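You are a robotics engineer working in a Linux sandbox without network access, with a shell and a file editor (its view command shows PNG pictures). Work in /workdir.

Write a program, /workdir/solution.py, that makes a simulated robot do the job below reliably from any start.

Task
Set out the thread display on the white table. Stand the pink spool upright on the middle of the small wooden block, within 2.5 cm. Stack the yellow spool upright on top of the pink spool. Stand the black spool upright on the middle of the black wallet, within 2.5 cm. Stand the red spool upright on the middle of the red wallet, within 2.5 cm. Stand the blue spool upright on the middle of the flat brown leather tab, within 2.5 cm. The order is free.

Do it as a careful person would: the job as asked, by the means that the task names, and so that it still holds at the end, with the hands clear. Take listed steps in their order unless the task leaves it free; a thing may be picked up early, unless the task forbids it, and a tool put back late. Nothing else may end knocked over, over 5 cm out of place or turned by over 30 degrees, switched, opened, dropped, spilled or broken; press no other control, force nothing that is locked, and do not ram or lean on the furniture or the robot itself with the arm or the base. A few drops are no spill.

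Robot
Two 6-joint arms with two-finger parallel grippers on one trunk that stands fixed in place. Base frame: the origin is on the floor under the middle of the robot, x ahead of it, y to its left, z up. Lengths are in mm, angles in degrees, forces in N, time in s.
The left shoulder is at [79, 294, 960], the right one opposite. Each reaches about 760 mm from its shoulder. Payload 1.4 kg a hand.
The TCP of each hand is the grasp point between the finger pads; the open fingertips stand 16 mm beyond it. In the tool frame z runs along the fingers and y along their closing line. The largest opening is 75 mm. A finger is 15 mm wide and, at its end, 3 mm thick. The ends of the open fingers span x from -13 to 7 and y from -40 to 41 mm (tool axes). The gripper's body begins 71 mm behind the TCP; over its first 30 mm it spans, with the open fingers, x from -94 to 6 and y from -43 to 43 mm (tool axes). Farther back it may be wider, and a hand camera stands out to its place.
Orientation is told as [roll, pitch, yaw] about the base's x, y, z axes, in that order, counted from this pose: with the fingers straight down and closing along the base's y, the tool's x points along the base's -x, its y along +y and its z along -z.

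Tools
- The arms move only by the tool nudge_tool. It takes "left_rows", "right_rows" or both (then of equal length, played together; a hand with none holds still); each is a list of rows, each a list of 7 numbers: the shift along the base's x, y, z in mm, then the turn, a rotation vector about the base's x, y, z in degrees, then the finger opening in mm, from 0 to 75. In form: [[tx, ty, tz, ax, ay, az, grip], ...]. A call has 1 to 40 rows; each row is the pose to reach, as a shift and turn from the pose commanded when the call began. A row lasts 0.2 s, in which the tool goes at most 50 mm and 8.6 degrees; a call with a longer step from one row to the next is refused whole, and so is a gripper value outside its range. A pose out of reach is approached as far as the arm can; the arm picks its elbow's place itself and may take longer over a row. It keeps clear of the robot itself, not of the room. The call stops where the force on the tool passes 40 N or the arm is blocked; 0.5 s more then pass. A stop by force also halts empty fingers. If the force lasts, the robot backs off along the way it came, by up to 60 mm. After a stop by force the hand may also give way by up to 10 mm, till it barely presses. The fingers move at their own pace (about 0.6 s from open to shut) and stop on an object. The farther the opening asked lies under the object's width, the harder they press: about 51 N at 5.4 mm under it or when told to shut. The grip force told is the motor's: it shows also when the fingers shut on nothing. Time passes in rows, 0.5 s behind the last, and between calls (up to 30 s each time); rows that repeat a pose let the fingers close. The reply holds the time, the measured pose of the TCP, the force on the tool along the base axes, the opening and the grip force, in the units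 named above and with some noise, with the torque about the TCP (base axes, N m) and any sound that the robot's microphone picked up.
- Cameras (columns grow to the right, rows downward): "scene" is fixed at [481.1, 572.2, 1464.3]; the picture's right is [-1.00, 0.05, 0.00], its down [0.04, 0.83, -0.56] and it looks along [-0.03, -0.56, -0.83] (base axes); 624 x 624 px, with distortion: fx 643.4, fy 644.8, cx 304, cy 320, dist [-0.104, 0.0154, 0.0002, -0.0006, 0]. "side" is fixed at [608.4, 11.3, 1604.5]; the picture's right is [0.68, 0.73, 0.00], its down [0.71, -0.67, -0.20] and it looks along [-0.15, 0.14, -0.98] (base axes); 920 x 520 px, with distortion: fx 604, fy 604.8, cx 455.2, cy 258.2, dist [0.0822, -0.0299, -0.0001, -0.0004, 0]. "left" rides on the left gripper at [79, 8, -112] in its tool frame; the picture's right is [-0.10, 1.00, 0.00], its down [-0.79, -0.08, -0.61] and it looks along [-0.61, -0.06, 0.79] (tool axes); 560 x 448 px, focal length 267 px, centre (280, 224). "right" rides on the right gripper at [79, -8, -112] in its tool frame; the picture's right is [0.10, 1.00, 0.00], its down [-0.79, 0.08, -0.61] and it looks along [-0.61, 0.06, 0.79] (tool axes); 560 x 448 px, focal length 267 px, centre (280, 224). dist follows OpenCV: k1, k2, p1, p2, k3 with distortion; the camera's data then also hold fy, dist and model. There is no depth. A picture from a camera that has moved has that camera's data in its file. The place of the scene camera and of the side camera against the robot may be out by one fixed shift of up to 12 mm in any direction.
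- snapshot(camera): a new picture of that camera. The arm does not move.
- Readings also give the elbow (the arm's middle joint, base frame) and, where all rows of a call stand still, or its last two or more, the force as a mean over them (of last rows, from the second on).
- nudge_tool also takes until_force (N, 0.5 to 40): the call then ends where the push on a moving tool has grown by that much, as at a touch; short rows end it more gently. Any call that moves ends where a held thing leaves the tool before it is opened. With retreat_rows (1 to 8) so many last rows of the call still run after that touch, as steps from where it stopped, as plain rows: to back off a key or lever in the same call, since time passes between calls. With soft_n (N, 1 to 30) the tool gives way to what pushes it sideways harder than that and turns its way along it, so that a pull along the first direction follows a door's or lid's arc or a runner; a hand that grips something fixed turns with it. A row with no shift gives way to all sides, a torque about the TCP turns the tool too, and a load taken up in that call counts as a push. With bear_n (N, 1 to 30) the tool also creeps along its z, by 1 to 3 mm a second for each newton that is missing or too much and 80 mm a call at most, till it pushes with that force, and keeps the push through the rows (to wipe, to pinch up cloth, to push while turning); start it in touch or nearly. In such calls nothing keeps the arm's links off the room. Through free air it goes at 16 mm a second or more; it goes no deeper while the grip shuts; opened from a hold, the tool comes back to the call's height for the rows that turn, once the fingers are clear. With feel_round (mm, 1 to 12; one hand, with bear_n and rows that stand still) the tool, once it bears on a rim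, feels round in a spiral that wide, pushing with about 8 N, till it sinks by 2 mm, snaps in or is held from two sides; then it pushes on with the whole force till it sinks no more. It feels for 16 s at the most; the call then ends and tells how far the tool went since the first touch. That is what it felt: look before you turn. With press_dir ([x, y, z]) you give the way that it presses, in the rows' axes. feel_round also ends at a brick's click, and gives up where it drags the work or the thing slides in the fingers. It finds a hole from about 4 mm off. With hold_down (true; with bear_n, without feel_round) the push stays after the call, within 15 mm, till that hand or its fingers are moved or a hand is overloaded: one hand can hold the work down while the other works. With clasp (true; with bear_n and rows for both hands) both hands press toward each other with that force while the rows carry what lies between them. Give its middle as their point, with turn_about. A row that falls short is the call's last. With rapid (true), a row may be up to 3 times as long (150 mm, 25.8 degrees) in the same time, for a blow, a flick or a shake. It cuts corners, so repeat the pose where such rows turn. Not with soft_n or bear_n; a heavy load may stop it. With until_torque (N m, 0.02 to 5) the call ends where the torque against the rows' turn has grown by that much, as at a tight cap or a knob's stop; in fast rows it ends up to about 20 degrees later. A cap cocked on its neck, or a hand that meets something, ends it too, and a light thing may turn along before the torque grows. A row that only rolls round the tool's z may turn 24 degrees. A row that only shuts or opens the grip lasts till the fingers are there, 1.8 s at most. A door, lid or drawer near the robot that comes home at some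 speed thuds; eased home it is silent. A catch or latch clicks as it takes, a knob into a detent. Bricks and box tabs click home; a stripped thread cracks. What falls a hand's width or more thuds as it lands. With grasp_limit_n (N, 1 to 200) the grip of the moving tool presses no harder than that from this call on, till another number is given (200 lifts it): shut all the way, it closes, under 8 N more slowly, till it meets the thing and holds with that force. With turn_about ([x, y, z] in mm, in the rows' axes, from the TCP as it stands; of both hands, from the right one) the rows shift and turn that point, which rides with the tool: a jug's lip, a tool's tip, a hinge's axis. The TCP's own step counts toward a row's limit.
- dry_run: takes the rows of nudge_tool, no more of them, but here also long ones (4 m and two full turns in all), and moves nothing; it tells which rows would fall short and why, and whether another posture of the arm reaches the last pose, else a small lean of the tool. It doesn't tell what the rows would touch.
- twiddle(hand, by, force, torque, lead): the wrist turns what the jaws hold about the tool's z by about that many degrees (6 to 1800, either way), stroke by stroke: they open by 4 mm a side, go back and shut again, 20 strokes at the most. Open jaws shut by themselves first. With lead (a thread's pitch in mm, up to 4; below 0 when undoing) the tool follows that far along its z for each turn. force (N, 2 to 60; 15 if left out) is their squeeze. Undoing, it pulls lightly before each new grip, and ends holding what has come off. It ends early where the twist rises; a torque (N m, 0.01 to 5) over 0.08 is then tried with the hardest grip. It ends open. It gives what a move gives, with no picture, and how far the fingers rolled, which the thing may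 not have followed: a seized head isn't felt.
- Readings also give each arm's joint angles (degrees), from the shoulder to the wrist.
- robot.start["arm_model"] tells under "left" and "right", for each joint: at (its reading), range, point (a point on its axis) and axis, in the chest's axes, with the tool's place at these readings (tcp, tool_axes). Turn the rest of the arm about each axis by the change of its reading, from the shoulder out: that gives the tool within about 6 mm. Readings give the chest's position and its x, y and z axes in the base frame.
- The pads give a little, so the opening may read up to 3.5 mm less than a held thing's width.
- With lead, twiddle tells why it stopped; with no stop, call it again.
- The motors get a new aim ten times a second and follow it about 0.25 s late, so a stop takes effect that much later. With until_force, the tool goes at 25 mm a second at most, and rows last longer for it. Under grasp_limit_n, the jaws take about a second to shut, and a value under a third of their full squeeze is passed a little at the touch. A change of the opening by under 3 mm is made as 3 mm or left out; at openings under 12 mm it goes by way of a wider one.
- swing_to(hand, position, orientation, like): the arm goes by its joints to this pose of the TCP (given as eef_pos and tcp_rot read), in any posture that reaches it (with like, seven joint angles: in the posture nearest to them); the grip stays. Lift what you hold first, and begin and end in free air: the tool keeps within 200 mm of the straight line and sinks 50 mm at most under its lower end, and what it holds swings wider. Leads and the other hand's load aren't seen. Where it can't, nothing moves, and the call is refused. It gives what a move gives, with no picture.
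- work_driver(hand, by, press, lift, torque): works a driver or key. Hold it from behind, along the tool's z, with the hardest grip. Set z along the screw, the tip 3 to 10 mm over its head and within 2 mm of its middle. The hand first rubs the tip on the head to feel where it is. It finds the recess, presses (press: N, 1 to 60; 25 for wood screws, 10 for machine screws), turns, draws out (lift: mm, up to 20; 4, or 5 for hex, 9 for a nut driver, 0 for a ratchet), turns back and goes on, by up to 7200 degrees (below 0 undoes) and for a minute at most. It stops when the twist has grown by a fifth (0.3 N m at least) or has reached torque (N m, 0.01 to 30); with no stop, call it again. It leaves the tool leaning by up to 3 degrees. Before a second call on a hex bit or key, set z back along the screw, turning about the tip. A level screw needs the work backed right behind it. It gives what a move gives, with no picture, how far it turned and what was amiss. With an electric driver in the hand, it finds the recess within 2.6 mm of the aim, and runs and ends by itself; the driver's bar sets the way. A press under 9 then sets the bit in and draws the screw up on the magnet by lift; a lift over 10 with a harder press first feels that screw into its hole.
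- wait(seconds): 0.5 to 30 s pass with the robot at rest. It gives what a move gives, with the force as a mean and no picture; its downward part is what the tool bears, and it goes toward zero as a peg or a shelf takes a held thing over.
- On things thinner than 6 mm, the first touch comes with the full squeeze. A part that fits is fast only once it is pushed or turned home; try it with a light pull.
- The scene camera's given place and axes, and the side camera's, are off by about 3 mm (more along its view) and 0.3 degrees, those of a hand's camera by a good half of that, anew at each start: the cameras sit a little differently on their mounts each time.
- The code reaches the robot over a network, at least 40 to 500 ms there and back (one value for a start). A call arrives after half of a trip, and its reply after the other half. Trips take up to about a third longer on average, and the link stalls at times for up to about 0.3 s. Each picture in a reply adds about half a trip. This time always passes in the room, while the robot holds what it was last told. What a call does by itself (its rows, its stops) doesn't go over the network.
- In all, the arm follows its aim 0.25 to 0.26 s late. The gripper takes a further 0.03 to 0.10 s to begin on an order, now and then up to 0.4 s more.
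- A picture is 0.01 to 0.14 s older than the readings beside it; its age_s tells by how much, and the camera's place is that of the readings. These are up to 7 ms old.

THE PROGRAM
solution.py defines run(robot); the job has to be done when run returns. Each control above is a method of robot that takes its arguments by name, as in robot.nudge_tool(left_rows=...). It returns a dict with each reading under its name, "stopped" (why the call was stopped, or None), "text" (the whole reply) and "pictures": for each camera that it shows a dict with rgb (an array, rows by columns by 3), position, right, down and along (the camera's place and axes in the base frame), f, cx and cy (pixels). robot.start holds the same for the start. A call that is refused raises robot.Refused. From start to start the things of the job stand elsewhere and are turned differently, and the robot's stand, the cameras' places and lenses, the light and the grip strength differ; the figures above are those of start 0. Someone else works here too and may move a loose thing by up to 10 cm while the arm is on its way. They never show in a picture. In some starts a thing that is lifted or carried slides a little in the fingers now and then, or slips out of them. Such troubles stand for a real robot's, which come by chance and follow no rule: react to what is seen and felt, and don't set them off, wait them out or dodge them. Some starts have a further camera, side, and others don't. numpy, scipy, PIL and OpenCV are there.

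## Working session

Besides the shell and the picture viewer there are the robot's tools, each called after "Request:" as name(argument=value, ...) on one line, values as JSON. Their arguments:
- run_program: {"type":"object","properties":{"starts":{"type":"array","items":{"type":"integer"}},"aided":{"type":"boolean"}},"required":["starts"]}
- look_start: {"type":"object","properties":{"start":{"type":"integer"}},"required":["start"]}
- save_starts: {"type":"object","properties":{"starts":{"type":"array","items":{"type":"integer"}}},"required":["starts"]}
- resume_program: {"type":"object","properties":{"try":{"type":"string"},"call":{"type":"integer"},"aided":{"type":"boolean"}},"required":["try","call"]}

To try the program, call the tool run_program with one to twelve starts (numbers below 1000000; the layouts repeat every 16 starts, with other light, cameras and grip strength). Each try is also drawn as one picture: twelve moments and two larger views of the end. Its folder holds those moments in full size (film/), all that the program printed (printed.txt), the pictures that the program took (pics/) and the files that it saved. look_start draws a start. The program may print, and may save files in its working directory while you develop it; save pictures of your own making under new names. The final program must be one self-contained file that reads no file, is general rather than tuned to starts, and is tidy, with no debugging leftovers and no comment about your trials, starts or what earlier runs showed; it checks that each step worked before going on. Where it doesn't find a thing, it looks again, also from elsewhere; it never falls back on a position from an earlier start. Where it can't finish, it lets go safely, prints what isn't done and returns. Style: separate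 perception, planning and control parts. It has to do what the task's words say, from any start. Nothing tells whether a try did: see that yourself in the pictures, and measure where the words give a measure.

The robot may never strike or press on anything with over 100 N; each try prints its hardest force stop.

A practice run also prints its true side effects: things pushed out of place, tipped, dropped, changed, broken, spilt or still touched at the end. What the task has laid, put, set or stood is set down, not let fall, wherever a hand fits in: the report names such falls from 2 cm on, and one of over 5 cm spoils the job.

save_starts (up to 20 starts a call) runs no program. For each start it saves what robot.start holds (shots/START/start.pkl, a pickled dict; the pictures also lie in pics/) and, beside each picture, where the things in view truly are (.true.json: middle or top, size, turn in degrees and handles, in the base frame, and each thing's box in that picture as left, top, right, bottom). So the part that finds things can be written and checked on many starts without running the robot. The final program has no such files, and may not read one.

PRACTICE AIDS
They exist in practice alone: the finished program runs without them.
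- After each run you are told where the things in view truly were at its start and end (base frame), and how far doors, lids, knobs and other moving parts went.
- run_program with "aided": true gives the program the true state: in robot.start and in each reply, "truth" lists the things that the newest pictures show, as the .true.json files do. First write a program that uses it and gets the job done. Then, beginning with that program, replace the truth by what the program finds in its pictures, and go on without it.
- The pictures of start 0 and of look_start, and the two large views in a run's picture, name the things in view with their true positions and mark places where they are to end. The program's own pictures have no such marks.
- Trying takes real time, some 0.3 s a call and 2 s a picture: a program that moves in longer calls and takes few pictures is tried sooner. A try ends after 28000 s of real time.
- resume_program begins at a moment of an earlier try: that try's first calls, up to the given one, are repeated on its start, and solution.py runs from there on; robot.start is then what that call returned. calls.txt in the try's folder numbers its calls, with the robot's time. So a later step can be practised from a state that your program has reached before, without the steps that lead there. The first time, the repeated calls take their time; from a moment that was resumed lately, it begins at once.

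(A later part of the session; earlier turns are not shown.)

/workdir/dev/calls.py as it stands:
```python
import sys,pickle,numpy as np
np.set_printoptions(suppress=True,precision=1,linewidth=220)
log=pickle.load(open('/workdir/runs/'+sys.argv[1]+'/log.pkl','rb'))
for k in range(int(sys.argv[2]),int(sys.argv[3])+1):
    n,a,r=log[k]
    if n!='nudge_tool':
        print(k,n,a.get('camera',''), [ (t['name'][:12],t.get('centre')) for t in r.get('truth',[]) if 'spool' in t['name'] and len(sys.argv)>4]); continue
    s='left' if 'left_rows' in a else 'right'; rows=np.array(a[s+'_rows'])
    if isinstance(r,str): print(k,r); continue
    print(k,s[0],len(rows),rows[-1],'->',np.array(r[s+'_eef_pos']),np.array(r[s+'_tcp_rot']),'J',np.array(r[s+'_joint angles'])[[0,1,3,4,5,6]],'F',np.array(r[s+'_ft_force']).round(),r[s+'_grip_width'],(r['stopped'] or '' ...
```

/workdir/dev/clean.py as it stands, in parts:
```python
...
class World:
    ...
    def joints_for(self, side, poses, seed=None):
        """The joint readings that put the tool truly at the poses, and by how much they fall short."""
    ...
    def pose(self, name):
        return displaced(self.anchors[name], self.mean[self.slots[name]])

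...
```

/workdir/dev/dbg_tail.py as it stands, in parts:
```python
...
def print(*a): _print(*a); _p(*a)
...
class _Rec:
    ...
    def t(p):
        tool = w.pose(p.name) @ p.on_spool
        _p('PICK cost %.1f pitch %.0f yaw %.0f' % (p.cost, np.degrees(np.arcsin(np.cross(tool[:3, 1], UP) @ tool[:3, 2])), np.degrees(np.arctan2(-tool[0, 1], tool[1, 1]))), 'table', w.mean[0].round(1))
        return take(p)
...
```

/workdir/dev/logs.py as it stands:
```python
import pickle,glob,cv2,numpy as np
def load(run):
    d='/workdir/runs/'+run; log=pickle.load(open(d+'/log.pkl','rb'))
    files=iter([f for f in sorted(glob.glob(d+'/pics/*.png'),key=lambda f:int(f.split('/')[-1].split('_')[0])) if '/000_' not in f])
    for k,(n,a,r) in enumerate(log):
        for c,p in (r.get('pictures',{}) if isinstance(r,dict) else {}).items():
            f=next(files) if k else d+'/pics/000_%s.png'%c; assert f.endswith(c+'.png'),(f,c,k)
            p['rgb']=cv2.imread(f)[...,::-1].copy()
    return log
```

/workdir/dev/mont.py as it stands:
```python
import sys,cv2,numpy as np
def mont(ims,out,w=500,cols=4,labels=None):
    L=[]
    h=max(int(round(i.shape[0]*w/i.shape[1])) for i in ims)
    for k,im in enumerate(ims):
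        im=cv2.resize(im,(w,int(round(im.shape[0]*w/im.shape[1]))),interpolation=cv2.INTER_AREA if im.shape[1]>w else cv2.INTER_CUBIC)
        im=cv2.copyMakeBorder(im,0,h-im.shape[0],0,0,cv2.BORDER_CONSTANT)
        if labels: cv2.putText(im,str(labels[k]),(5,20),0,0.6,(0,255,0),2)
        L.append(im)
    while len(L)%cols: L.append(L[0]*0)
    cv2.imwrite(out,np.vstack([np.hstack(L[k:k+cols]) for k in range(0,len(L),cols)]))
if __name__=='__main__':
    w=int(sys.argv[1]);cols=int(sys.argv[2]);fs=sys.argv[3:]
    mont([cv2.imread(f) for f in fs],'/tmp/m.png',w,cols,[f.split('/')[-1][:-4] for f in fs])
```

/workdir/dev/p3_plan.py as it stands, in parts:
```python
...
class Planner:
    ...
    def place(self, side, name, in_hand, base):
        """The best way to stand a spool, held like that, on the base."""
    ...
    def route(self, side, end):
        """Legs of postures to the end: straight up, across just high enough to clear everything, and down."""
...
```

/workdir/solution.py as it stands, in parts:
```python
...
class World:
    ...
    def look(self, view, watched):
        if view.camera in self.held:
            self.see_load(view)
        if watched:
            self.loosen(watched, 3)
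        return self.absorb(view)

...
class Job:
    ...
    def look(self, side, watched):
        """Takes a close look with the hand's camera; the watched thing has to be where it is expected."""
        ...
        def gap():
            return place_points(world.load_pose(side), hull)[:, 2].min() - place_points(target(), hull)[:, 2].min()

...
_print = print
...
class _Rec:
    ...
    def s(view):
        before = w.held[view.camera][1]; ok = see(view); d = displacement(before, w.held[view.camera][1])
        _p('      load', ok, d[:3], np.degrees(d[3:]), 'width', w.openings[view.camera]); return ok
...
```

View /tmp/m.png

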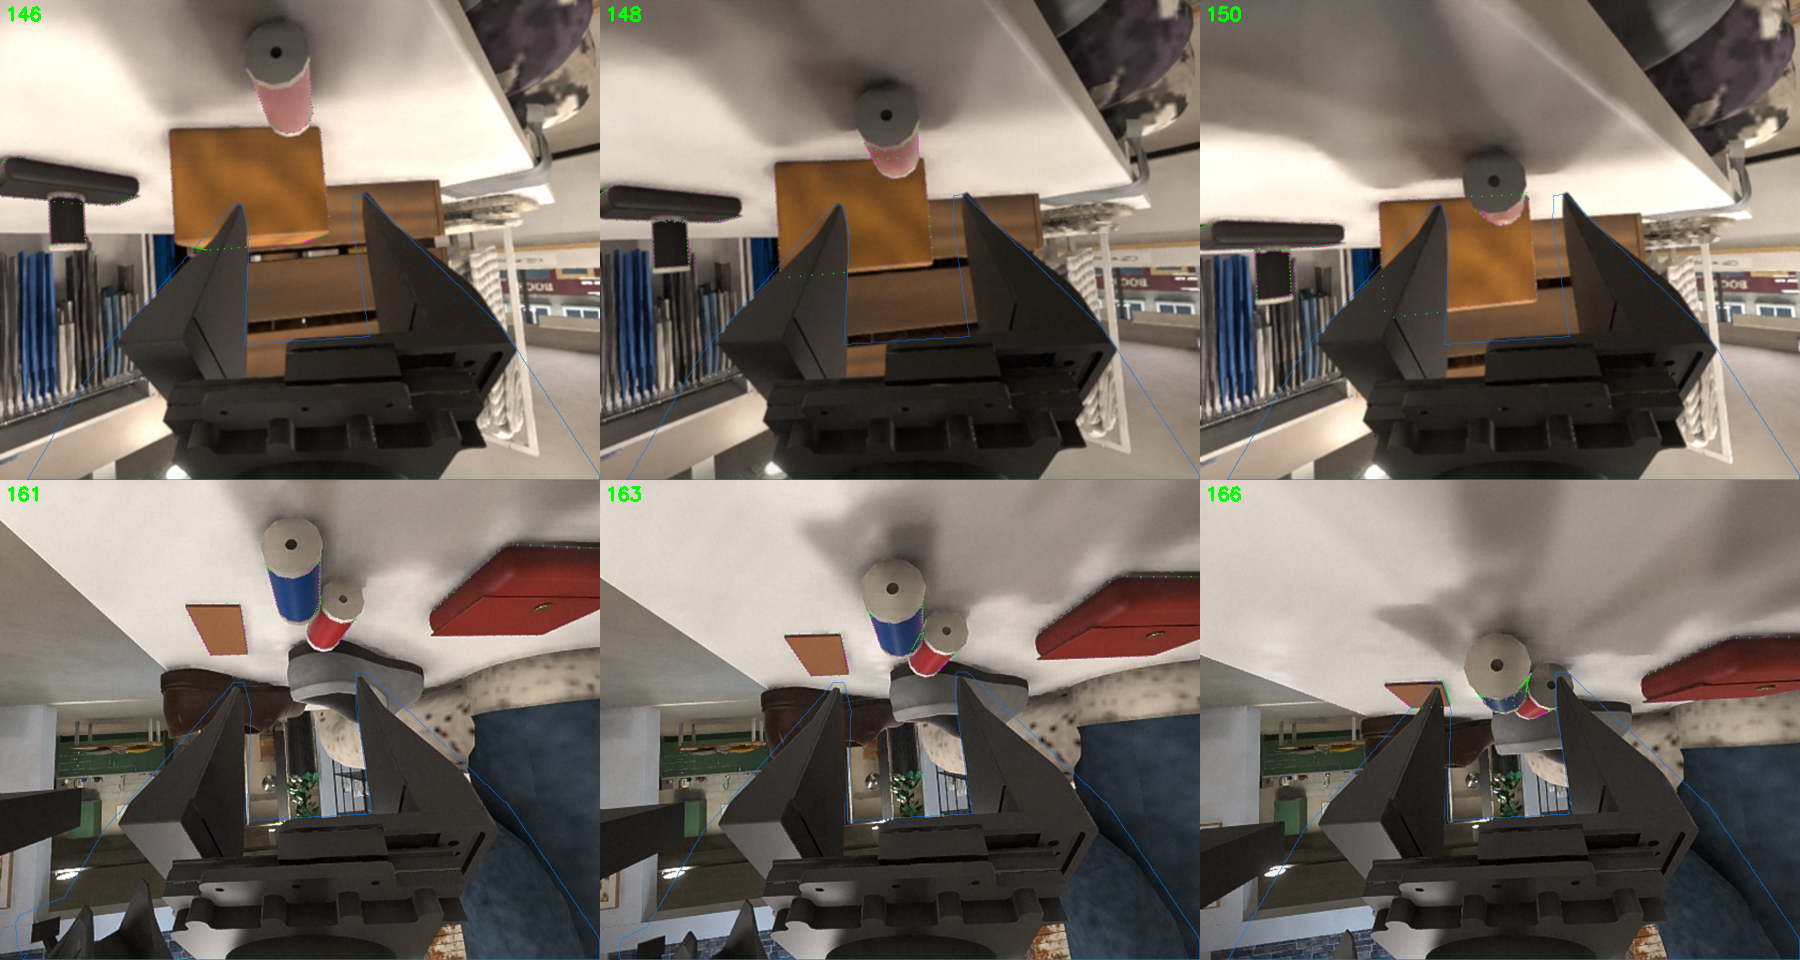

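```bash
cd /workdir/runs; python3 - <<'EOF'
import pickle
for r in (55,56,57):
    log=pickle.load(open(f'017_start{r}/log.pkl','rb'))
    last={}
    for k,(n,a,x) in enumerate(log):
        if isinstance(x,dict) and a.get('camera')=='scene' and k>len(log)-12: print(r,k,[(t.get('centre'),t.get('tilt'),t.get('yaw')) for t in x['truth'] if 'spool' in t['name']])
print([t for t in log[0][2]['truth'] if 'spool' in t['name']][0])
EOF
grep -n -A14 'blocked' 017_start55/trace.txt | head -5 | cut -c1-150; grep -n -B7 -A1 'blocked' 017_start55/trace.txt | cut -c1-150;  grep -n -B12 -m1 'row 1 steps' 017_start55/trace.txt | cut -c1-150; echo ==== 56; grep -n -B32 -m1 'not come' 017_start56/trace.txt | cut -c1-150; echo === 57; grep -n -B14 -A3 -m1 'left the tool' 017_start57/trace.txt | cut -c1-150
```

```text
55 476 [([556.0, 220.0, 768.0], 0, -159.0), ([558.0, 219.0, 824.0], 0, -10.0), ([674.0, 59.0, 701.0], 0, 67.0), ([674.0, -73.0, 701.0], 0, -156.0), ([446.0, -148.0, 681.0], 180, -167.0)]
57 288 [([556.0, 169.0, 768.0], 0, -67.0), ([556.0, 171.0, 824.0], 0, -126.0), ([669.0, 10.0, 701.0], 0, -114.0), ([676.0, -122.0, 701.0], 0, -118.0), ([441.0, -201.0, 681.0], 0, 25.0)]
{'name': 'thread spool', 'centre': [437.0, 44.0, 678.0], 'size': [30.0, 29.0, 56.0], 'yaw': -87.0, 'tilt': 0, 'foot_top_z': [650.0, 706.0]}
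147:Setback: the right hand was stopped: stopped in row 2 (right hand): the arm was blocked (hand on something outside); the commanded pose is now the
148-   [254] survey missing [] new {}
149-   [259] survey missing [] new {}
150-PICK cost 10.2 pitch 46 yaw -79 table 3.0
151-Taking the blue spool with the left hand.
140-   [228] right tcp [ 523.9 -109.9   65.9] redw:92/97 blaw:92/28 leat:91/37 reds:97/99 blus:97/99
141-      homed 3 calls, miss [2.6 1.1 0.4] [ 0.2 -0.2  0.4] elbow 78
142-   [233] right tcp [ 537.8 -107.    37.6] redw:93/95 blaw:89/20 leat:94/60 reds:97/99 blus:97/99
143-   [238] right tcp [ 530.2 -109.9   36.1] redw:94/82 blaw:84/8 leat:93/52 reds:97/99 blus:97/99
144-   [241] right tcp [ 527.7 -110.2   34.8] redw:94/75 blaw:74/5 leat:93/50 reds:97/99 blus:97/99
145-      homed 13 calls, miss [-1.3  1.7 -1.5] [-0.1  0.4 -0.1] elbow 74
146-   [246] right tcp [ 528.8 -109.6   30.8] redw:93/72 leat:94/50 reds:97/99 blus:97/99
147:Setback: the right hand was stopped: stopped in row 2 (right hand): the arm was blocked (hand on something outside); the commanded pose is now the
148-   [254] survey missing [] new {}
--
158-   [276] survey missing [] new {'pins': [553.0, 225.0, 91.0, 0]}
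159-PICK cost 45.8 pitch -32 yaw -93 table 2.9
160-Taking the red spool with the right hand.
161-   [278] right tcp [ 525.  -110.5   77.5] redw:92/96 blaw:92/25 leat:93/34 reds:97/99 blus:97/99
162-   [280] right tcp [ 527.5 -107.1   67.4] redw:89/99 blaw:93/34 leat:92/38 reds:97/99 blus:97/99
163-      homed 2 calls, miss [-0.8 -1.6 -1.1] [-0.1  0.3 -0.3] elbow 76
164-   [285] right tcp [ 541.1 -107.4   39.7] redw:80/98 blaw:85/21 leat:95/63 reds:97/99 blus:91/99
165:Setback: the right hand was stopped: stopped in row 3 (right hand): the arm was blocked (hand on something outside); the commanded pose is now the
166-   [293] survey missing [] new {}
176-   [309] left tcp [484.1 -24.7  19.5] redw:87/66 leat:64/19 reds:63/64
177-   [311] left tcp [482.2 -24.3  21.2] redw:87/67 leat:66/21 reds:75/63
178-      homed 6 calls, miss [0.8 2.1 0.8] [-0.1 -0.2  0.6] elbow 87
179-      load None [0. 0. 0.] [0. 0. 0.] width 28.7
180-   [315] left tcp [481.6 -23.6  32.4] redw:90/68 leat:87/90
181-Setting the blue spool on the leather tab.
182-      load None [-0.3 -0.  -0.1] [ 0.  -0.1  0. ] width 28.6
183-   [318] left tcp [ 444.1 -133.6  140.9] woob:83/12 redw:93/43 blaw:92/28 leat:90/20 reds:97/99
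184-      load None [-0.4 -0.2 -0.5] [-0.  -0.8 -0. ] width 28.4
185-   [323] left tcp [ 441.3 -135.5  133.2] woob:77/9 redw:93/38 blaw:92/25 leat:89/16 reds:96/99
186-      load None [0. 0. 0.] [ 0. -0. -0.] width 28.4
187-   [328] left tcp [390.  -5. 187.] woob:91/87 redw:94/85 blaw:96/71 leat:91/99 reds:96/99 blas:91/36 pins:88/99
188:Setback: the left hand was stopped: row 1 steps farther than a row can; nothing moved.
==== 56
98-   [160] survey missing [] new {}
99-PICK cost 5.0 pitch 50 yaw 31 table 1.6
100-Taking the blue spool with the right hand.
101-   [162] right tcp [445.1 -76.3  91.8] woob:85/82 redw:87/99 blaw:92/90 reds:89/95 blas:76/50 blus:89/99
102-   [164] right tcp [448.2 -71.8  68.5] woob:89/78 redw:84/94 blaw:89/77 reds:87/99 blas:59/54 blus:81/47
103-      homed 2 calls, miss [-1.7 -0.8 -1.9] [-0.2  0.6  1.1] elbow 130
104-   [167] right tcp [446.1 -71.9  33.2] woob:91/50 redw:78/79 blaw:87/43 reds:91/99 blas:39/37 blus:81/7
105-   [170] right tcp [445.3 -73.6  33.4] woob:92/51 redw:76/80 blaw:81/44 reds:92/99 blas:40/31
106-   [172] right tcp [442.6 -74.3  33.5] woob:90/49 redw:77/80 blaw:85/40 reds:92/99 blas:36/31
107-      homed 8 calls, miss [-1.3 -1.   0.1] [-0.3  0.2 -0.2] elbow 129
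108-   [175] right tcp [442.8 -74.7  20.8] woob:91/39 redw:76/79 blaw:70/36 reds:90/99 blas:34/30 blus:92/99
109-      homed 3 calls, miss [-1.8 -0.8  0.9] [-0.  -0.2 -0. ] elbow 128
110-      load None [0. 0. 0.] [0. 0. 0.] width 28.5
111-   [179] right tcp [442.5 -74.7  31. ] woob:86/75 redw:78/80 blaw:36/5 reds:92/99
112-Setting the blue spool on the leather tab.
113-      load None [-0.  0.  0.] [-0. -0. -0.] width 28.5
114-   [182] right tcp [ 446.6 -196.7   88.4] redw:92/40 leat:91/46 reds:95/99
115-      load None [ 0. -0.  0.] [-0.  0. -0.] width 28.5
116-   [184] right tcp [ 434.4 -200.9   57.6] leat:91/33 reds:95/77
117-      homed 2 calls, miss [-0.   2.7  0.9] [ 0.1 -0.3 -0.1] elbow 91
118-      load None [ 0.  0. -0.] [ 0. -0.  0.] width 28.5
119-   [186] right tcp [ 438.  -198.8   51.3] leat:92/40 reds:95/74
120-      load None [ 0. -0.  0.] [0. 0. 0.] width 28.5
121-   [188] right tcp [ 438.5 -198.6   51.2] leat:92/40 reds:95/74
122-      load None [0. 0. 0.] [-0. -0. -0.] width 28.5
123-   [190] right tcp [ 439.2 -198.5   50.9] leat:91/41 reds:95/72
124-      load None [ 0.  0. -0.] [0. 0. 0.] width 28.5
125-   [192] right tcp [ 440.  -199.1   51. ] leat:92/42 reds:95/71
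126-      load None [-0. -0.  0.] [-0.  0. -0.] width 28.5
127-   [194] right tcp [ 440.6 -199.1   51. ] leat:91/42 reds:94/70
128-      load None [0. 0. 0.] [ 0.  0. -0.] width 28.5
129-   [196] right tcp [ 440.8 -198.8   51.1] leat:92/42 reds:95/69
130:Setback: the spool does not come down.
=== 57
121-Taking the red spool with the left hand.
122-   [187] left tcp [565.  -71.3  89.2] redw:91/99 leat:77/69 reds:87/99 blus:93/99
123-   [191] left tcp [561.2 -78.3  65.8] redw:90/94 leat:70/70 reds:78/99 blus:94/99
124-      homed 4 calls, miss [1.  0.8 0.5] [-0.1 -0.  -0.1] elbow 44
125-   [196] left tcp [560.8 -76.4  30.3] redw:81/72 leat:50/74 blus:94/99
126-   [198] left tcp [563.1 -76.6  33.1] redw:82/75 leat:55/74 blus:94/99
127-      homed 7 calls, miss [-0.9 -0.6  0.2] [ 0.4  0.2 -0.2] elbow 41
128-   [203] left tcp [567.7 -80.9  32.8] redw:81/74 leat:51/74 blus:92/99
129-   [208] left tcp [558.7 -74.8  14.8] redw:66/49 leat:48/77 blus:91/77
130-   [213] left tcp [561.6 -76.3  20.5] redw:72/59 leat:42/76 blus:94/99
131-      homed 15 calls, miss [ 0.6 -0.9  0.8] [-0.4 -0.3  0.1] elbow 37
132-      load None [0. 0. 0.] [0. 0. 0.] width 28.5
133-   [217] left tcp [559.9 -75.   28.2] redw:81/72 leat:51/74 blus:94/99
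134-Setting the red spool on the table.
135:Setback: the left hand was stopped: stopped in row 40 (left hand): the held thing left the tool; the commanded pose is now the measured one.
136-   [224] survey missing [] new {'reds': [522.0, -54.0, 15.0, 2]}
137-   [229] survey missing [] new {}
138-PICK cost 11.0 pitch 46 yaw 69 table -1.5
```

```bash
cd /workdir/dev; export OMP_NUM_THREADS=1; python3 - <<'EOF'
import logs,cv2,numpy as np
from mont import mont
log=logs.load('017_start55'); ims=[];lab=[]
def crop(k,x,y,r=45):
    im=list(log[k][2]['pictures'].values())[0]['rgb'][...,::-1]; ims.append(cv2.resize(im[max(0,y-r):y+r,x-r:x+r],(450,450),interpolation=cv2.INTER_CUBIC)); lab.append(str(k))
crop(161,272,50);crop(163,272,95);crop(166,277,158)
for k in (343,344,345,346,347,348,349,350,351,352,353,354,355,356,357,358,359,360):
    pass
im=log[0][2]['pictures']['left']['rgb'][...,::-1]; ims.append(im); lab.append('start left')
im=log[0][2]['pictures']['right']['rgb'][...,::-1]; ims.append(im); lab.append('start right')
im=log[228][2]['pictures']['right']['rgb'][...,::-1]; ims.append(im); lab.append('228')
mont(ims,'/tmp/m.png',560,3,lab)
EOF
```

```text
(no output)
```

View /tmp/m.png

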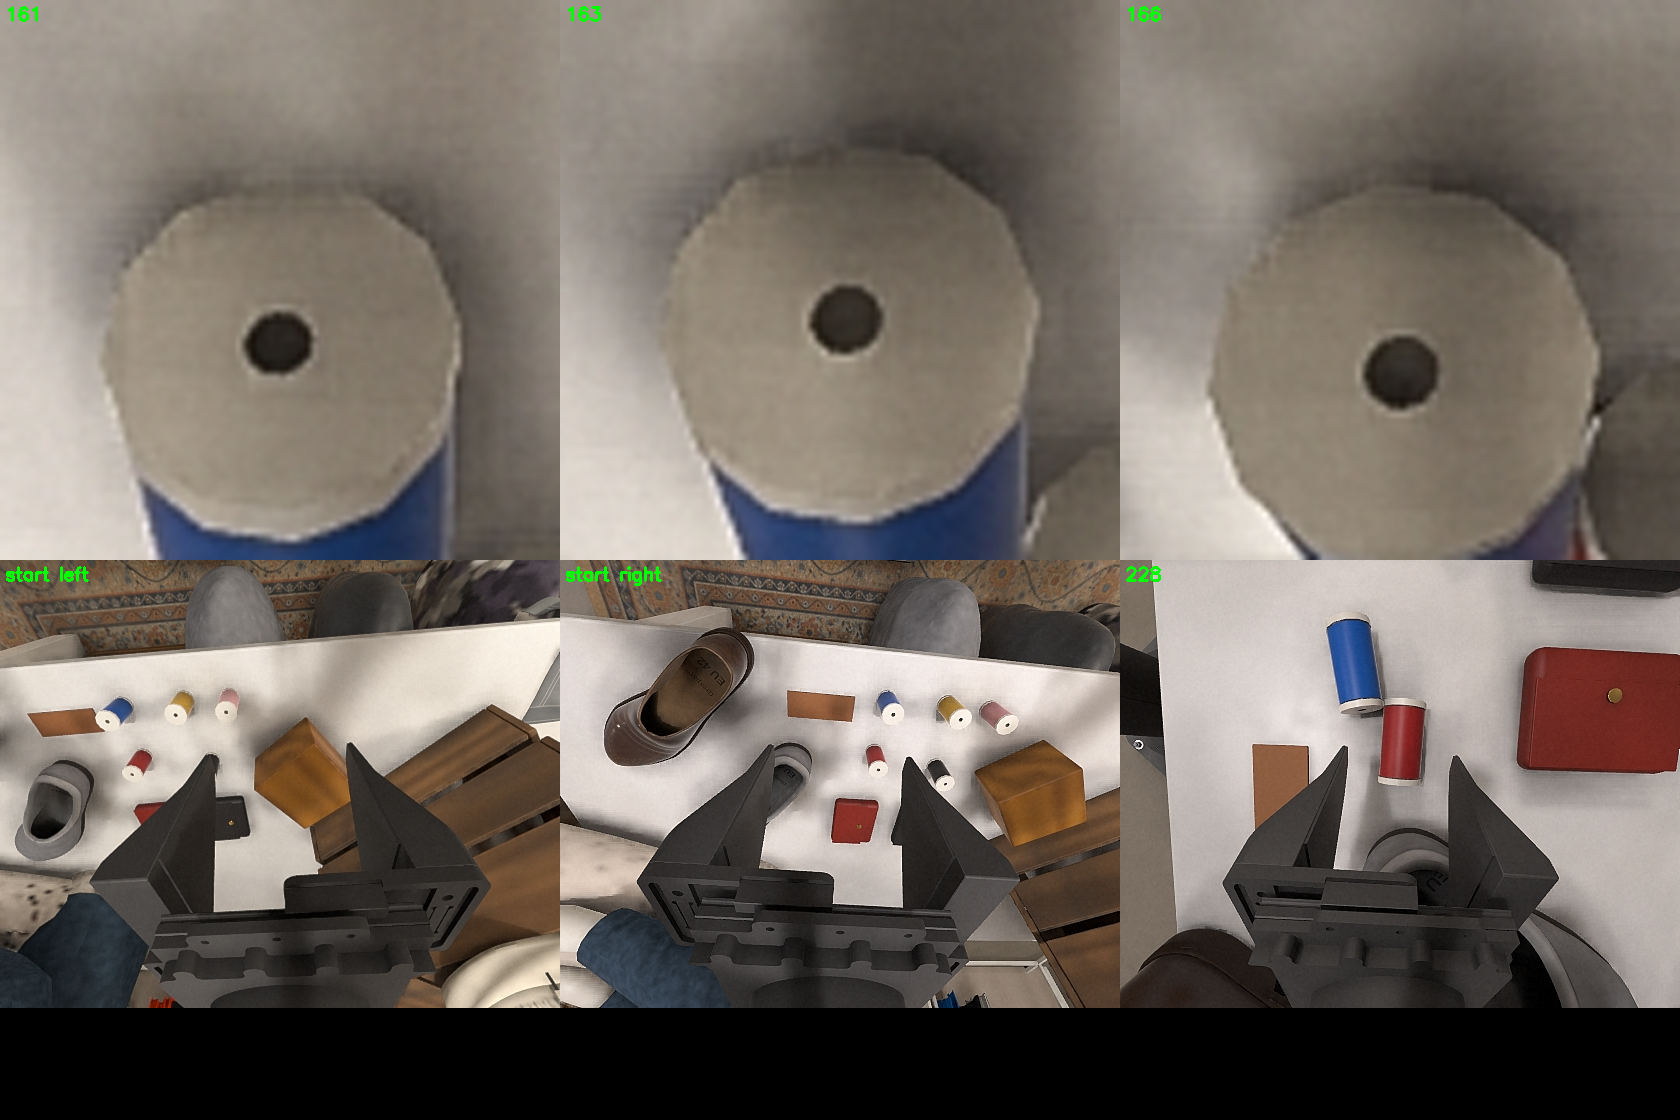

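```bash
cd /workdir/dev; export OMP_NUM_THREADS=1; python3 calls.py 017_start57 212 221 t | cut -c1-260; python3 calls.py 017_start56 172 190 t | cut -c1-260;  python3 - <<'EOF'
import logs,cv2,numpy as np
from mont import mont
ims=[];lab=[]
for run,ks in (('017_start57',(213,217,221)),('017_start56',(175,179,186))):
    log=logs.load(run)
    for k in ks:
        if log[k][2].get('pictures'): ims.append(list(log[k][2]['pictures'].values())[0]['rgb'][...,::-1]); lab.append(run[-2:]+' '+str(k))
mont(ims,'/tmp/m.png',560,3,lab)
EOF
```

```text
212 l 3 [ 8.9 -3.  14.9 -0.5 -1.6  0.2 60. ] -> [558.4 -98.2 681.9] [  3.5 -51.5 -86.2] J [ 31.6  88.1  37.1  15.9  53.  -39.4] F [-1.  0.  1.] 59.7 
213 snapshot left [('thread spool', [556.0, 169.0, 768.0]), ('thread spool', [556.0, 171.0, 824.0]), ('thread spool', [669.0, 10.0, 701.0]), ('thread spool', [561.0, -105.0, 664.0]), ('thread spool', [441.0, -201.0, 681.0])]
214 l 2 [ 0.  0.  0.  0.  0.  0. 38.] -> [558.3 -98.3 682.1] [  3.5 -51.6 -86.2] J [ 31.6  88.   37.2  15.8  53.  -39.4] F [ 2. -1. -1.] 37.6 
215 l 2 [ 0.  0.  0.  0.  0.  0. 18.] -> [558.4 -98.3 682.2] [  3.5 -51.6 -86.2] J [ 31.6  88.   37.1  15.8  53.  -39.4] F [ 1. -1. -0.] 28.5 
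216 l 4 [-0.6  0.3 13.9  0.   0.1  0.  18. ] -> [557.2 -97.1 690.2] [  3.  -51.3 -85.8] J [ 31.6  86.1  39.   16.2  53.  -39.4] F [ 7. -4. -4.] 28.5 
217 snapshot left [('thread spool', [556.0, 169.0, 768.0]), ('thread spool', [556.0, 171.0, 824.0]), ('thread spool', [669.0, 10.0, 701.0]), ('thread spool', [559.0, -104.0, 672.0]), ('thread spool', [441.0, -201.0, 681.0])]
218 l 40 [-40.   93.5 105.4  71.8 -35.2 -29.8  18. ] -> [519.5  -4.8 794.3] [  16.6   23.8 -124.8] J [ 45.2  63.7  59.3  43.5 115.6 -86.2] F [-4.  3.  1.] 17.7 stopped in row 40 (left hand): the held 
219 l 6 [ 1.1 -1.1 37.3 -0.5 -0.5 -0.  18. ] -> [520.   -5.  821.8] [  16.4   23.9 -124.9] J [ 45.2  61.4  57.1  48.  115.6 -86.3] F [ 2. -2. -2.] 17.7 
220 l 2 [ 0.  0.  0.  0.  0.  0. 60.] -> [520.4  -5.4 823.8] [  16.7   23.8 -124.7] J [ 45.2  61.2  57.1  48.  115.6 -86.2] F [ 4. -4. -0.] 60.0 
221 snapshot scene [('thread spool', [556.0, 169.0, 768.0]), ('thread spool', [556.0, 171.0, 824.0]), ('thread spool', [669.0, 10.0, 701.0]), ('thread spool', [509.0, -88.0, 664.0]), ('thread spool', [441.0, -201.0, 681.0])]
172 snapshot right [('thread spool', [560.0, 167.0, 768.0]), ('thread spool', [561.0, 168.0, 824.0]), ('thread spool', [685.0, 2.0, 701.0]), ('thread spool', [549.0, -86.0, 664.0]), ('thread spool', [463.0, -62.0, 664.0])]
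173 r 3 [ -2.9  -0.  -18.1  -0.6   0.7  -0.3  60. ] -> [440.7 -64.8 686.2] [  2.4 -53.5  29.4] J [ 31.3  54.7 128.8 -57.   89.1   1.1] F [-2. -1.  2.] 60.2 
174 r 2 [-1.5  1.7 -3.2 -0.   0.8  0.4 60. ] -> [441.5 -63.6 683.4] [  2.6 -53.   29.3] J [ 31.3  55.2 128.  -56.2  89.    1.2] F [-2. -2.  2.] 60.2 
175 snapshot right [('thread spool', [560.0, 167.0, 768.0]), ('thread spool', [561.0, 168.0, 824.0]), ('thread spool', [685.0, 2.0, 701.0]), ('thread spool', [549.0, -86.0, 664.0]), ('thread spool', [463.0, -62.0, 664.0])]
176 r 2 [ 0.  0.  0.  0.  0.  0. 38.] -> [441.4 -63.6 683.3] [  2.5 -53.   29.4] J [ 31.3  55.2 128.  -56.2  89.    1.2] F [-1. -1.  3.] 38.2 
177 r 2 [ 0.  0.  0.  0.  0.  0. 18.] -> [441.3 -63.5 683.2] [  2.6 -53.   29.3] J [ 31.3  55.2 128.  -56.2  89.    1.2] F [-1. -1.  2.] 28.5 
178 r 3 [ 0.8  0.5 18.1  0.3 -0.5 -0.  18. ] -> [441.6 -63.7 694.1] [  2.5 -52.7  29.4] J [ 31.3  52.5 128.7 -54.   89.    1.1] F [ 2.  1. -3.] 28.5 
179 snapshot right [('thread spool', [560.0, 167.0, 768.0]), ('thread spool', [561.0, 168.0, 824.0]), ('thread spool', [685.0, 2.0, 701.0]), ('thread spool', [549.0, -86.0, 664.0]), ('thread spool', [463.0, -63.0, 675.0])]
180 r 40 [  -3.  -115.4  100.2  -85.1   22.3   46.7   18. ] -> [ 437.1 -179.1  799.3] [-16.9  29.2  92.2] J [ 35.9  44.6  97.8  38.9 123.3 -60.3] F [-3. -4.  2.] 28.5 
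181 r 15 [  6.1  -4.  -61.5 -10.6   6.9   7.8  18. ] -> [ 443.7 -182.9  739.2] [ -6.8  38.6 106. ] J [ 36.7  58.6  91.8  37.6 128.4 -68.9] F [-2. -1.  2.] 28.5 
182 snapshot right [('thread spool', [560.0, 167.0, 768.0]), ('thread spool', [561.0, 168.0, 824.0]), ('thread spool', [685.0, 2.0, 701.0]), ('thread spool', [549.0, -86.0, 664.0]), ('thread spool', [454.0, -198.0, 717.0])]
183 r 6 [-12.8  -1.8 -31.1  -1.    1.9  -0.8  18. ] -> [ 431.3 -186.1  708.5] [ -3.5  39.5 107.8] J [ 37.4  63.7  90.9  36.7 128.2 -67.8] F [-2. -3.  3.] 28.5 
184 snapshot right [('thread spool', [560.0, 167.0, 768.0]), ('thread spool', [561.0, 168.0, 824.0]), ('thread spool', [685.0, 2.0, 701.0]), ('thread spool', [549.0, -86.0, 664.0]), ('thread spool', [441.0, -203.0, 687.0])]
185 r 5 [ -0.1  -0.1 -10.6   0.   -0.    0.   18. ] -> [ 434.7 -184.5  702.1] [ -3.9  39.8 107.6] J [ 37.4  65.4  89.3  36.5 128.6 -67.7] F [-3. -3.  4.] 28.5 
186 snapshot right [('thread spool', [560.0, 167.0, 768.0]), ('thread spool', [561.0, 168.0, 824.0]), ('thread spool', [685.0, 2.0, 701.0]), ('thread spool', [549.0, -86.0, 664.0]), ('thread spool', [445.0, -201.0, 681.0])]
187 r 3 [-0.1 -0.1 -4.4 -0.   0.   0.  18. ] -> [ 435.  -184.3  701.8] [ -4.1  40.2 107.6] J [ 37.5  65.7  89.1  36.5 129.  -67.6] F [-3. -3.  4.] 28.5 
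188 snapshot right [('thread spool', [560.0, 167.0, 768.0]), ('thread spool', [561.0, 168.0, 824.0]), ('thread spool', [685.0, 2.0, 701.0]), ('thread spool', [549.0, -86.0, 664.0]), ('thread spool', [445.0, -201.0, 681.0])]
189 r 3 [-0.1 -0.1 -4.1 -0.   0.   0.  18. ] -> [ 435.8 -184.5  701.6] [ -4.1  40.9 107.8] J [ 37.6  66.1  88.7  36.7 129.7 -67.6] F [-3. -3.  5.] 28.5 
190 snapshot right [('thread spool', [560.0, 167.0, 768.0]), ('thread spool', [561.0, 168.0, 824.0]), ('thread spool', [685.0, 2.0, 701.0]), ('thread spool', [549.0, -86.0, 664.0]), ('thread spool', [446.0, -201.0, 681.0])]
```

View /tmp/m.png

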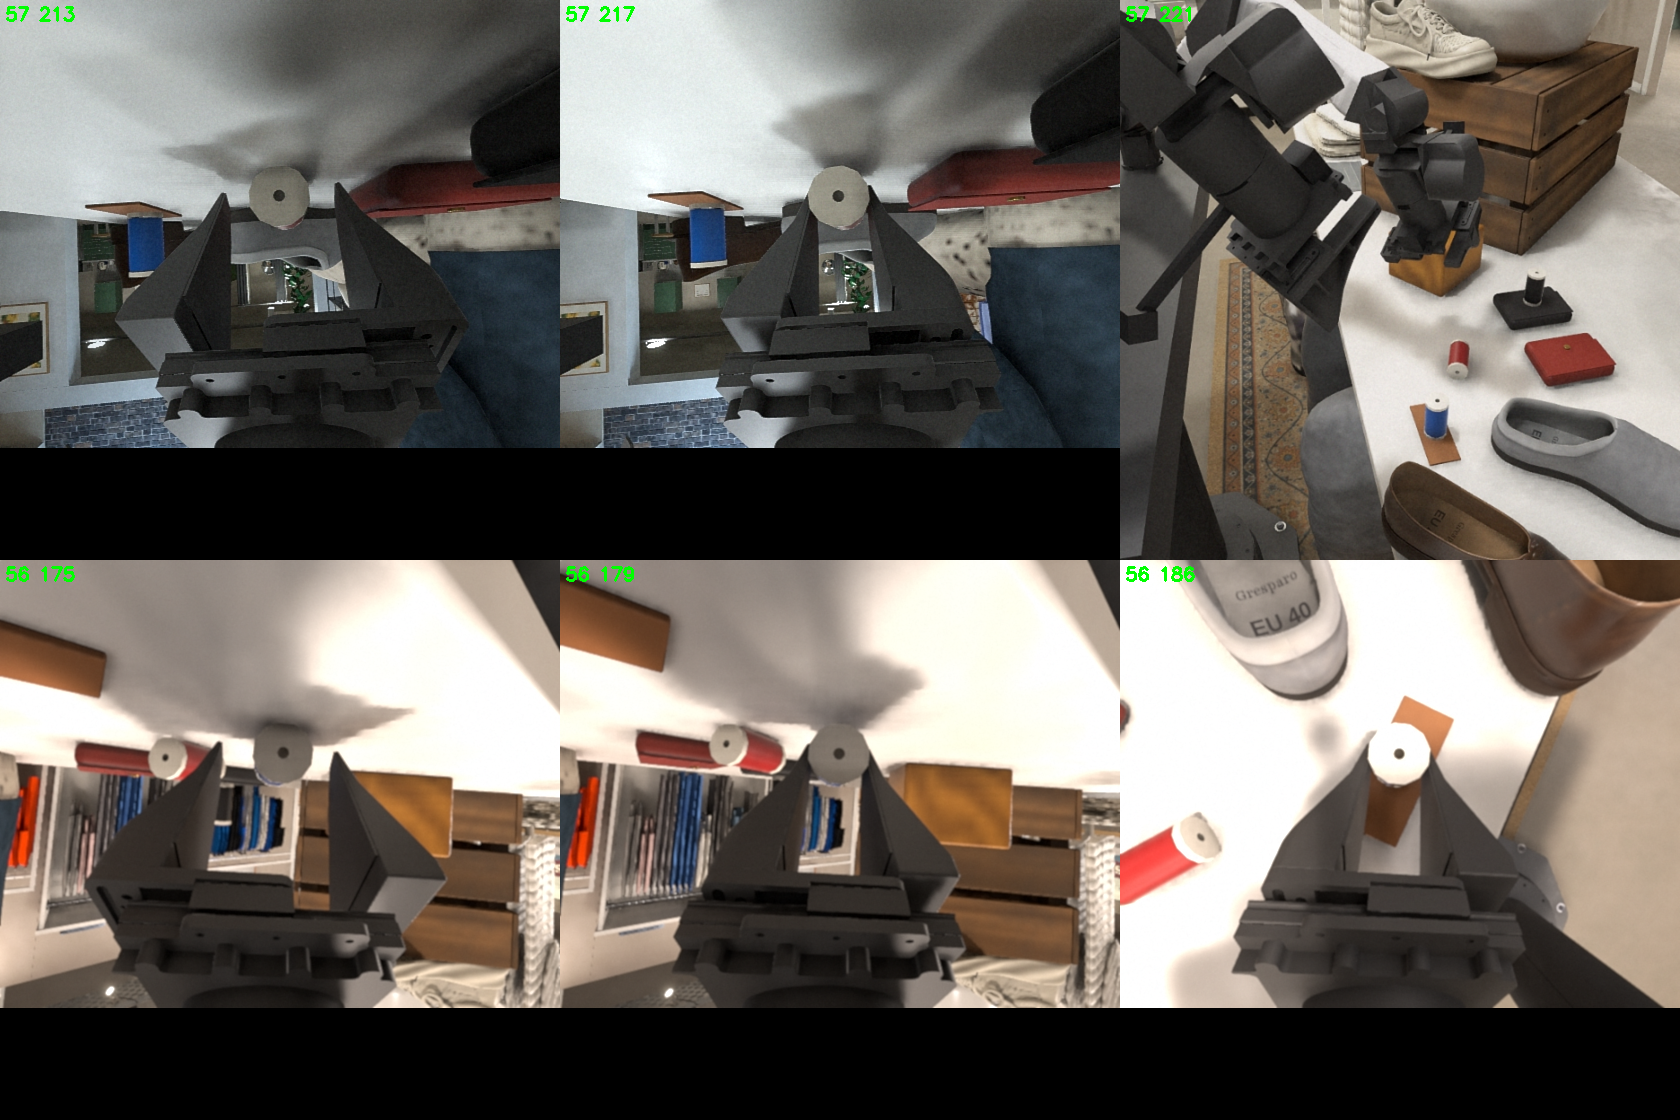

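```bash
cd /workdir/dev; export OMP_NUM_THREADS=1; cat replay.py; cat > rp.py <<'EOF'
"""rp.py RUN STOP: plays the logged replies to the run's own program (or SRC), drops into CODE at call STOP"""
import sys,os,logs,numpy as np
def play(run,stop,patch=None):
    log=logs.load(run); src=open(os.environ.get('SRC','/workdir/runs/%s/solution.py'%run)).read()
    if patch: src=patch(src)
    G={}; exec(src,G)
    class Stop(BaseException): pass
    class R:
        start=log[0][2]; k=0
        class Refused(Exception): pass
        def __getattr__(s,n):
            def f(**a):
                s.k+=1
                if s.k>stop: raise Stop()
                assert log[s.k][0]==n,(s.k,n,log[s.k][0])
                if isinstance(log[s.k][2],str): raise R.Refused(log[s.k][2])
                return log[s.k][2]
            return f
    rec=G['_Rec'](R()); job=G['Job'](rec); G['_trace'](job)
    try: job.run()
    except Stop: pass
    return G,job
EOF
python3 - <<'EOF'
import rp
G,job=rp.play('017_start56',196,lambda s:s.replace("            self.look(side, base)\n            if gap()","            _print(push,before,depth,gap(),stalled)\n            self.look(side, base)\n            if gap()"))
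EOF
```

```text
"""replay.py RUN [call numbers to draw...]  (uses the run's own solution.py unless NEW=1)"""
import sys,os,pickle,numpy as np,cv2
from mont import mont
run_dir='/workdir/runs/'+sys.argv[1]; want=[int(a) for a in sys.argv[2:]]
exec(open('/workdir/solution.py' if os.environ.get('NEW') else run_dir+'/solution.py').read())
log=pickle.load(open(run_dir+'/log.pkl','rb'))
import glob
files=iter([f for f in sorted(glob.glob(run_dir+'/pics/*.png'),key=lambda f:int(f.split('/')[-1].split('_')[0])) if '/000_' not in f])
for k,(n,a,r) in enumerate(log):
    for c,p in (r.get('pictures',{}) if isinstance(r,dict) else {}).items():
        f=next(files) if k else run_dir+'/pics/000_%s.png'%c; assert f.endswith(c+'.png')
        p['rgb']=cv2.imread(f)[...,::-1].copy()
class Done(BaseException): pass
class Fake:
    replay=1
    class Refused(Exception): pass
    def __init__(s): s.start=log[0][2]; s.k=0
    def __getattr__(s,name):
        def f(**a):
            s.k+=1
            if s.k>=len(log) or (want and s.k>max(want)+3): raise Done
            assert log[s.k][0]==name,(s.k,name,log[s.k][0])
            return log[s.k][2]
        return f
robot=Fake(); ims={}
def draw(w,v,z=2):
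    im=cv2.resize(np.clip(v.raw[...,::-1],0,255).astype(np.uint8),None,fx=z,fy=z,interpolation=cv2.INTER_CUBIC)
    cs,_=cv2.findContours(cv2.resize(v.hidden,None,fx=z,fy=z,interpolation=0),cv2.RETR_LIST,1);cv2.drawContours(im,cs,-1,(255,120,0),1)
    items=list(w.poses().items())+[(n,w.tool(s)@h) for s,(n,h) in w.held.items() if s==v.camera]
    for n,p in items:
        if not v.shows(n,p): continue
        mk=w.masks(v,n,p)
        if n not in w.anchors:
            keep=v.hidden;v.hidden=np.zeros_like(keep);w._hide_arm(v,v.camera);mk=Masks(v.hidden,mk.alike);v.hidden=keep
        for q in v.outline(n,p)[1]:
            if np.abs(q).max()<3000: cv2.circle(im,tuple(np.round((q+.5)*z-.5).astype(int)),1,(0,255,0),-1)
        pts,nor,miss,_=find_edges(v,n,p,mk,5)
        for q in v.project(pts)+nor*miss[:,None]: cv2.circle(im,tuple(np.round((q+.5)*z-.5).astype(int)),1,(255,0,255),-1)
    return im
_ab=World.absorb
def ab(self,view):
    m=_ab(self,view)
    for k in range(max(0,robot.k-3),robot.k+1):
        if k in want and view.camera in log[k][2].get('pictures',{}) and np.array_equal(log[k][2]['pictures'][view.camera]['rgb'],view.raw): ims[k,view.camera]=draw(self,view)
    return m
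World.absorb=ab
try: run(robot)
except Done: pass
if ims: mont(list(ims.values()),'/tmp/m.png',int(os.environ.get('W',960)),int(os.environ.get('C',2)),[str(k) for k in ims])
Taking the red spool with the right hand.
Setback: test tip.
Taking the black spool with the right hand.
Setting the black spool on the black wallet.
0 12.608691676529403 12.108691676529403 0.4696965334152523 False
Taking the blue spool with the left hand.
Setback: test tip.
Taking the pink spool with the left hand.
Setting the pink spool on the wooden block.
0 13.465182924053252 12.965182924053252 2.2109393384768907 False
1 3.017179813395572 2.517179813395572 2.0560658159888305 False
2 3.1161981402099883 2.6161981402099883 2.0651965226029745 False
3 3.1603825180419136 2.6603825180419136 2.4908530739295145 True
Taking the yellow spool with the left hand.
Setting the yellow spool on the pink spool.
0 12.465630142376682 11.965630142376682 -0.9239031716865327 False
Taking the blue spool with the right hand.
Setting the blue spool on the leather tab.
0 11.044164153263894 10.544164153263894 3.2410909911072543 False
1 4.846222218294832 4.346222218294832 3.0309795138414994 False
2 4.594742618519085 4.094742618519085 2.8675883115582836 False
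3 4.277855072253955 3.7778550722539546 2.4475812975135667 False
4 4.213039758154439 3.713039758154439 2.0123200687281906 False
5 4.204025037369328 3.7040250373693278 2.293389804979257 False
Setback: the spool does not come down.
```

```bash
cd /workdir/dev; export OMP_NUM_THREADS=1; python3 calls.py 017_start55 315 332 | cut -c1-230; python3 calls.py 017_start55 240 250 | cut -c1-230; python3 - <<'EOF'
import rp,numpy as np
G,job=rp.play('017_start55',315)
w=job.world; c=w.chains['left']; print(np.degrees(c.low),np.degrees(c.high),np.degrees(c.zero))
name,h,_=w.held['left']; pl=job.planner.place('left',name,h,'leather tab'); T=w.pose('leather tab')@pl.on_base@np.linalg.inv(h)
print(pl.cost,T)
for z in (0,12,38,75,100):
    for seed in (None,c.zero):
        j,s=w.joints_for('left',G['raised'](T,z),seed); print(z,np.degrees(j),s.round(1))
for leg in job.planner.route('left',G['raised'](T,38)): print(np.degrees(leg[[0,len(leg)//2,-1]]))
EOF
```

```text
315 snapshot left []
316 l 40 [-30.5 -96.4  86.3  68.8 -51.2 -57.4  18. ] -> [ 453.4 -132.9  789.5] [  13.3   31.5 -154.5] J [  59.4   67.4   56.5   37.7  119.1 -103.7] F [-1.  2.  1.] 28.6 
317 l 15 [-19.1 -20.6 -60.8  12.9  -6.8  -9.7  18. ] -> [ 441.6 -141.5  787.7] [   5.5   37.5 -164.6] J [  61.9   69.5   55.    39.5  124.7 -109.7] F [-3.  6.  0.] 28.6 
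318 snapshot left []
319 l 15 [-19.6   0.  -83.9   4.9  -3.7  -3.6  18. ] -> [ 440.  -144.   781.9] [   5.4   38.1 -165.5] J [  62.3   70.1   55.6   37.8  125.2 -110.4] F [0. 0. 1.] 28.6 
320 l 14 [-24.   18.8 -74.9   4.5  -3.2  -2.9  18. ] -> [ 438.9 -143.5  780.1] [   5.2   38.1 -165.6] J [  62.3   70.1   56.    37.6  125.2 -110.4] F [0. 0. 1.] 28.4 
321 l 14 [-27.5  35.6 -65.6   4.4  -3.3  -2.8  18. ] -> [ 438.9 -143.4  780. ] [   5.2   38.1 -165.6] J [  62.3   70.1   56.    37.6  125.2 -110.4] F [0. 0. 2.] 28.4 
322 l 14 [-29.6  51.7 -53.5   4.4  -3.4  -2.7  18. ] -> [ 438.8 -143.4  779.9] [   5.2   38.1 -165.7] J [  62.3   70.1   56.    37.6  125.3 -110.4] F [ 0. -0.  1.] 28.4 
323 snapshot left []
324 l 14 [-30.1  68.  -36.8   4.5  -4.3  -2.4  18. ] -> [ 438.6 -142.8  778.7] [   5.2   38.1 -165.7] J [  62.3   70.1   56.3   37.3  125.3 -110.4] F [ 0. -0.  1.] 28.4 
325 l 14 [-26.8  76.6 -16.2   4.5  -4.5  -2.3  18. ] -> [408.3 -63.2 747. ] [  -1.5   43.  -172.7] J [  62.1   59.    92.5   12.2  130.3 -116. ] F [ 0. -2. -4.] 28.4 
326 l 25 [-17.6  50.3  77.2  -2.4  -0.4  -1.   18. ] -> [391.2 -14.  829.7] [   2.2   44.3 -170.3] J [  60.9   37.4  112.8    9.3  130.2 -117.9] F [ 1. -3. -3.] 28.4 
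327 l 38 [-22.8 120.  225.5   0.3   0.1  -1.5  18. ] -> [389.6 -11.2 833.2] [   2.2   44.3 -170.3] J [  61.    36.4  113.6    9.5  130.2 -117.9] F [ 2. -3. -2.] 28.4 
328 snapshot left []
329 l 38 [ -1.1 -15.6 303.4   0.3  -0.   -1.6  18. ] -> [386.9  -2.  869.6] [   3.    44.5 -169.6] J [  60.7   29.3  115.1   14.3  130.2 -118. ] F [ 1. -3. -3.] 28.4 
330 l 40 [  -4.9 -190.7  202.8    0.8   -0.4   -1.8   18. ] -> [ 384.8 -131.2 1021.4] [   3.2   44.5 -171. ] J [  68.3   45.8   49.8   68.2  132.1 -110.3] F [-2. 10. -3.] 28.4 
331 row 1 steps farther than a row can; nothing moved
332 wait  []
240 r 2 [-6.3 -0.7 -4.8 -0.3  0.1  0.3 60. ] -> [ 523.1 -110.8  675.1] [ -1.   30.4 -93.1] J [  8.3  72.3  74.1  28.1  60.  102.6] F [ 5. -0. 12.] 60.2 
241 snapshot right []
242 r 4 [  1.3   1.3 -12.2  -0.4  -0.1  -0.4  60. ] -> [ 524.5 -110.5  672.9] [ -1.7  30.5 -93.5] J [  8.3  73.2  72.5  29.3  59.9 102.7] F [-0. -1. 18.] 59.8 
243 r 3 [ -8.9  -0.3 -12.1  -0.3   0.2  -0.1  60. ] -> [ 522.1 -110.7  670.3] [ -2.1  30.6 -93.9] J [  8.2  73.4  73.1  28.8  59.7 102.9] F [-2. -3. 22.] 59.7 
244 r 3 [-2.3  0.4 -8.6 -0.3 -0.6  0.1 60. ] -> [ 522.  -110.6  668. ] [ -0.9  31.  -93.5] J [  8.2  73.2  74.4  26.5  59.5 103. ] F [-1. -5. 24.] 59.5 
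245 r 2 [ 0.   0.5 -4.5 -0.5  0.3  0.6 60. ] -> [ 524.  -110.2  669. ] [ -1.5  30.9 -93.8] J [  8.2  73.7  73.   28.   59.5 103.1] F [-6. -6. 28.] 59.3 
246 snapshot right []
247 r 3 [-2.3  0.6 -9.  -0.5 -0.5  0.6 60. ] -> [ 521.5 -109.9  665.4] [ -2.3  30.8 -94.1] J [  8.3  74.2  72.7  28.3  59.4 103.1] F [-5. -7. 30.] 59.2 
248 r 2 [-5.6  0.  -6.6 -0.6 -0.2  0.5 60. ] -> [ 519.7 -109.8  661.5] [ -1.7  30.6 -93.7] J [  8.4  74.3  73.6  26.9  59.8 103. ] F [-6. -6. 31.] 59.2 
249 r 2 [ 4.   2.5 -0.9 -0.2 -0.7  0.4 60. ] -> [ 522.1 -109.6  662.3] [ -1.3  30.5 -93.5] J [  8.4  74.4  73.   27.1  59.9 103. ] F [-10.  -6.  33.] 59.2 
250 r 2 [-1.7  1.8 -2.3 -0.1 -0.   0.4 60. ] -> [ 531.1 -108.6  679. ] [  0.4  32.1 -92.2] J [  8.1  72.9  72.5  27.7  58.6 102.3] F [-2. -2.  7.] 59.5 stopped in row 2 (right hand): the arm w
Taking the red spool with the right hand.
Setback: test tip.
Taking the black spool with the left hand.
Setting the black spool on the black wallet.
Taking the blue spool with the left hand.
Setback: test tip.
Taking the pink spool with the left hand.
Setting the pink spool on the wooden block.
Taking the yellow spool with the left hand.
Setting the yellow spool on the pink spool.
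Taking the blue spool with the left hand.
Setback: the blue spool is not where it was.
Taking the blue spool with the left hand.
Setback: the blue spool is not where it was.
Taking the blue spool with the left hand.
Setback: the blue spool is not where it was.
Taking the blue spool with the left hand.
Setback: the blue spool is not where it was.
Taking the blue spool with the left hand.
Setback: the blue spool is not where it was.
Taking the red spool with the right hand.
Setback: the right hand was stopped: stopped in row 2 (right hand): the arm was blocked (hand on something outside); the commanded pose is now the measured one.
Taking the blue spool with the left hand.
Setback: the blue spool is not where it was.
Taking the red spool with the right hand.
Setback: the right hand was stopped: stopped in row 3 (right hand): the arm was blocked (hand on something outside); the commanded pose is now the measured one.
Taking the blue spool with the left hand.
Setting the blue spool on the leather tab.
[-148.  -88.   27.  -88.    2. -118.] [173. 118. 175.  88. 178. 118.] [20.8 20.1 88.2 71.3 90.4 20.8]
4.876010828150352 [[   0.7    0.2    0.7  431.8]
 [   0.1   -1.     0.1 -148.6]
 [   0.7   -0.    -0.7   44.7]
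 [   0.     0.     0.     1. ]]
0 [  63.8   87.    44.8   32.7  129.1 -114. ] 0.0
0 [  63.8   87.    44.8   32.7  129.1 -114. ] 0.0
12 [  63.8   84.7   46.7   33.1  129.1 -114. ] 0.0
12 [  63.8   84.7   46.7   33.1  129.1 -114. ] 0.0
38 [  63.8   80.1   49.9   34.4  129.1 -114. ] 0.0
38 [  63.8   80.1   49.9   34.4  129.1 -114. ] 0.0
75 [  63.8   74.5   52.5   37.4  129.1 -114. ] 0.0
75 [  63.8   74.5   52.5   37.4  129.1 -114. ] 0.0
100 [  63.8   71.3   53.1   40.   129.1 -114. ] 0.0
100 [  63.8   71.3   53.1   40.   129.1 -114. ] 0.0
[[ 30.6  63.3  88.   -7.5  55.2 -39.9]
 [ 30.6  53.6  90.1   0.1  55.2 -39.9]
 [ 30.6  46.4  89.    8.4  55.2 -39.9]]
[[  30.6   46.4   89.     8.4   55.2  -39.9]
 [  47.8   58.9   70.5   25.1   93.4  -78.2]
 [  63.8   70.7   53.1   40.7  129.1 -114. ]]
[[  63.8   70.7   53.1   40.7  129.1 -114. ]
 [  63.8   75.5   52.1   36.8  129.1 -114. ]
 [  63.8   80.1   49.9   34.4  129.1 -114. ]]
```

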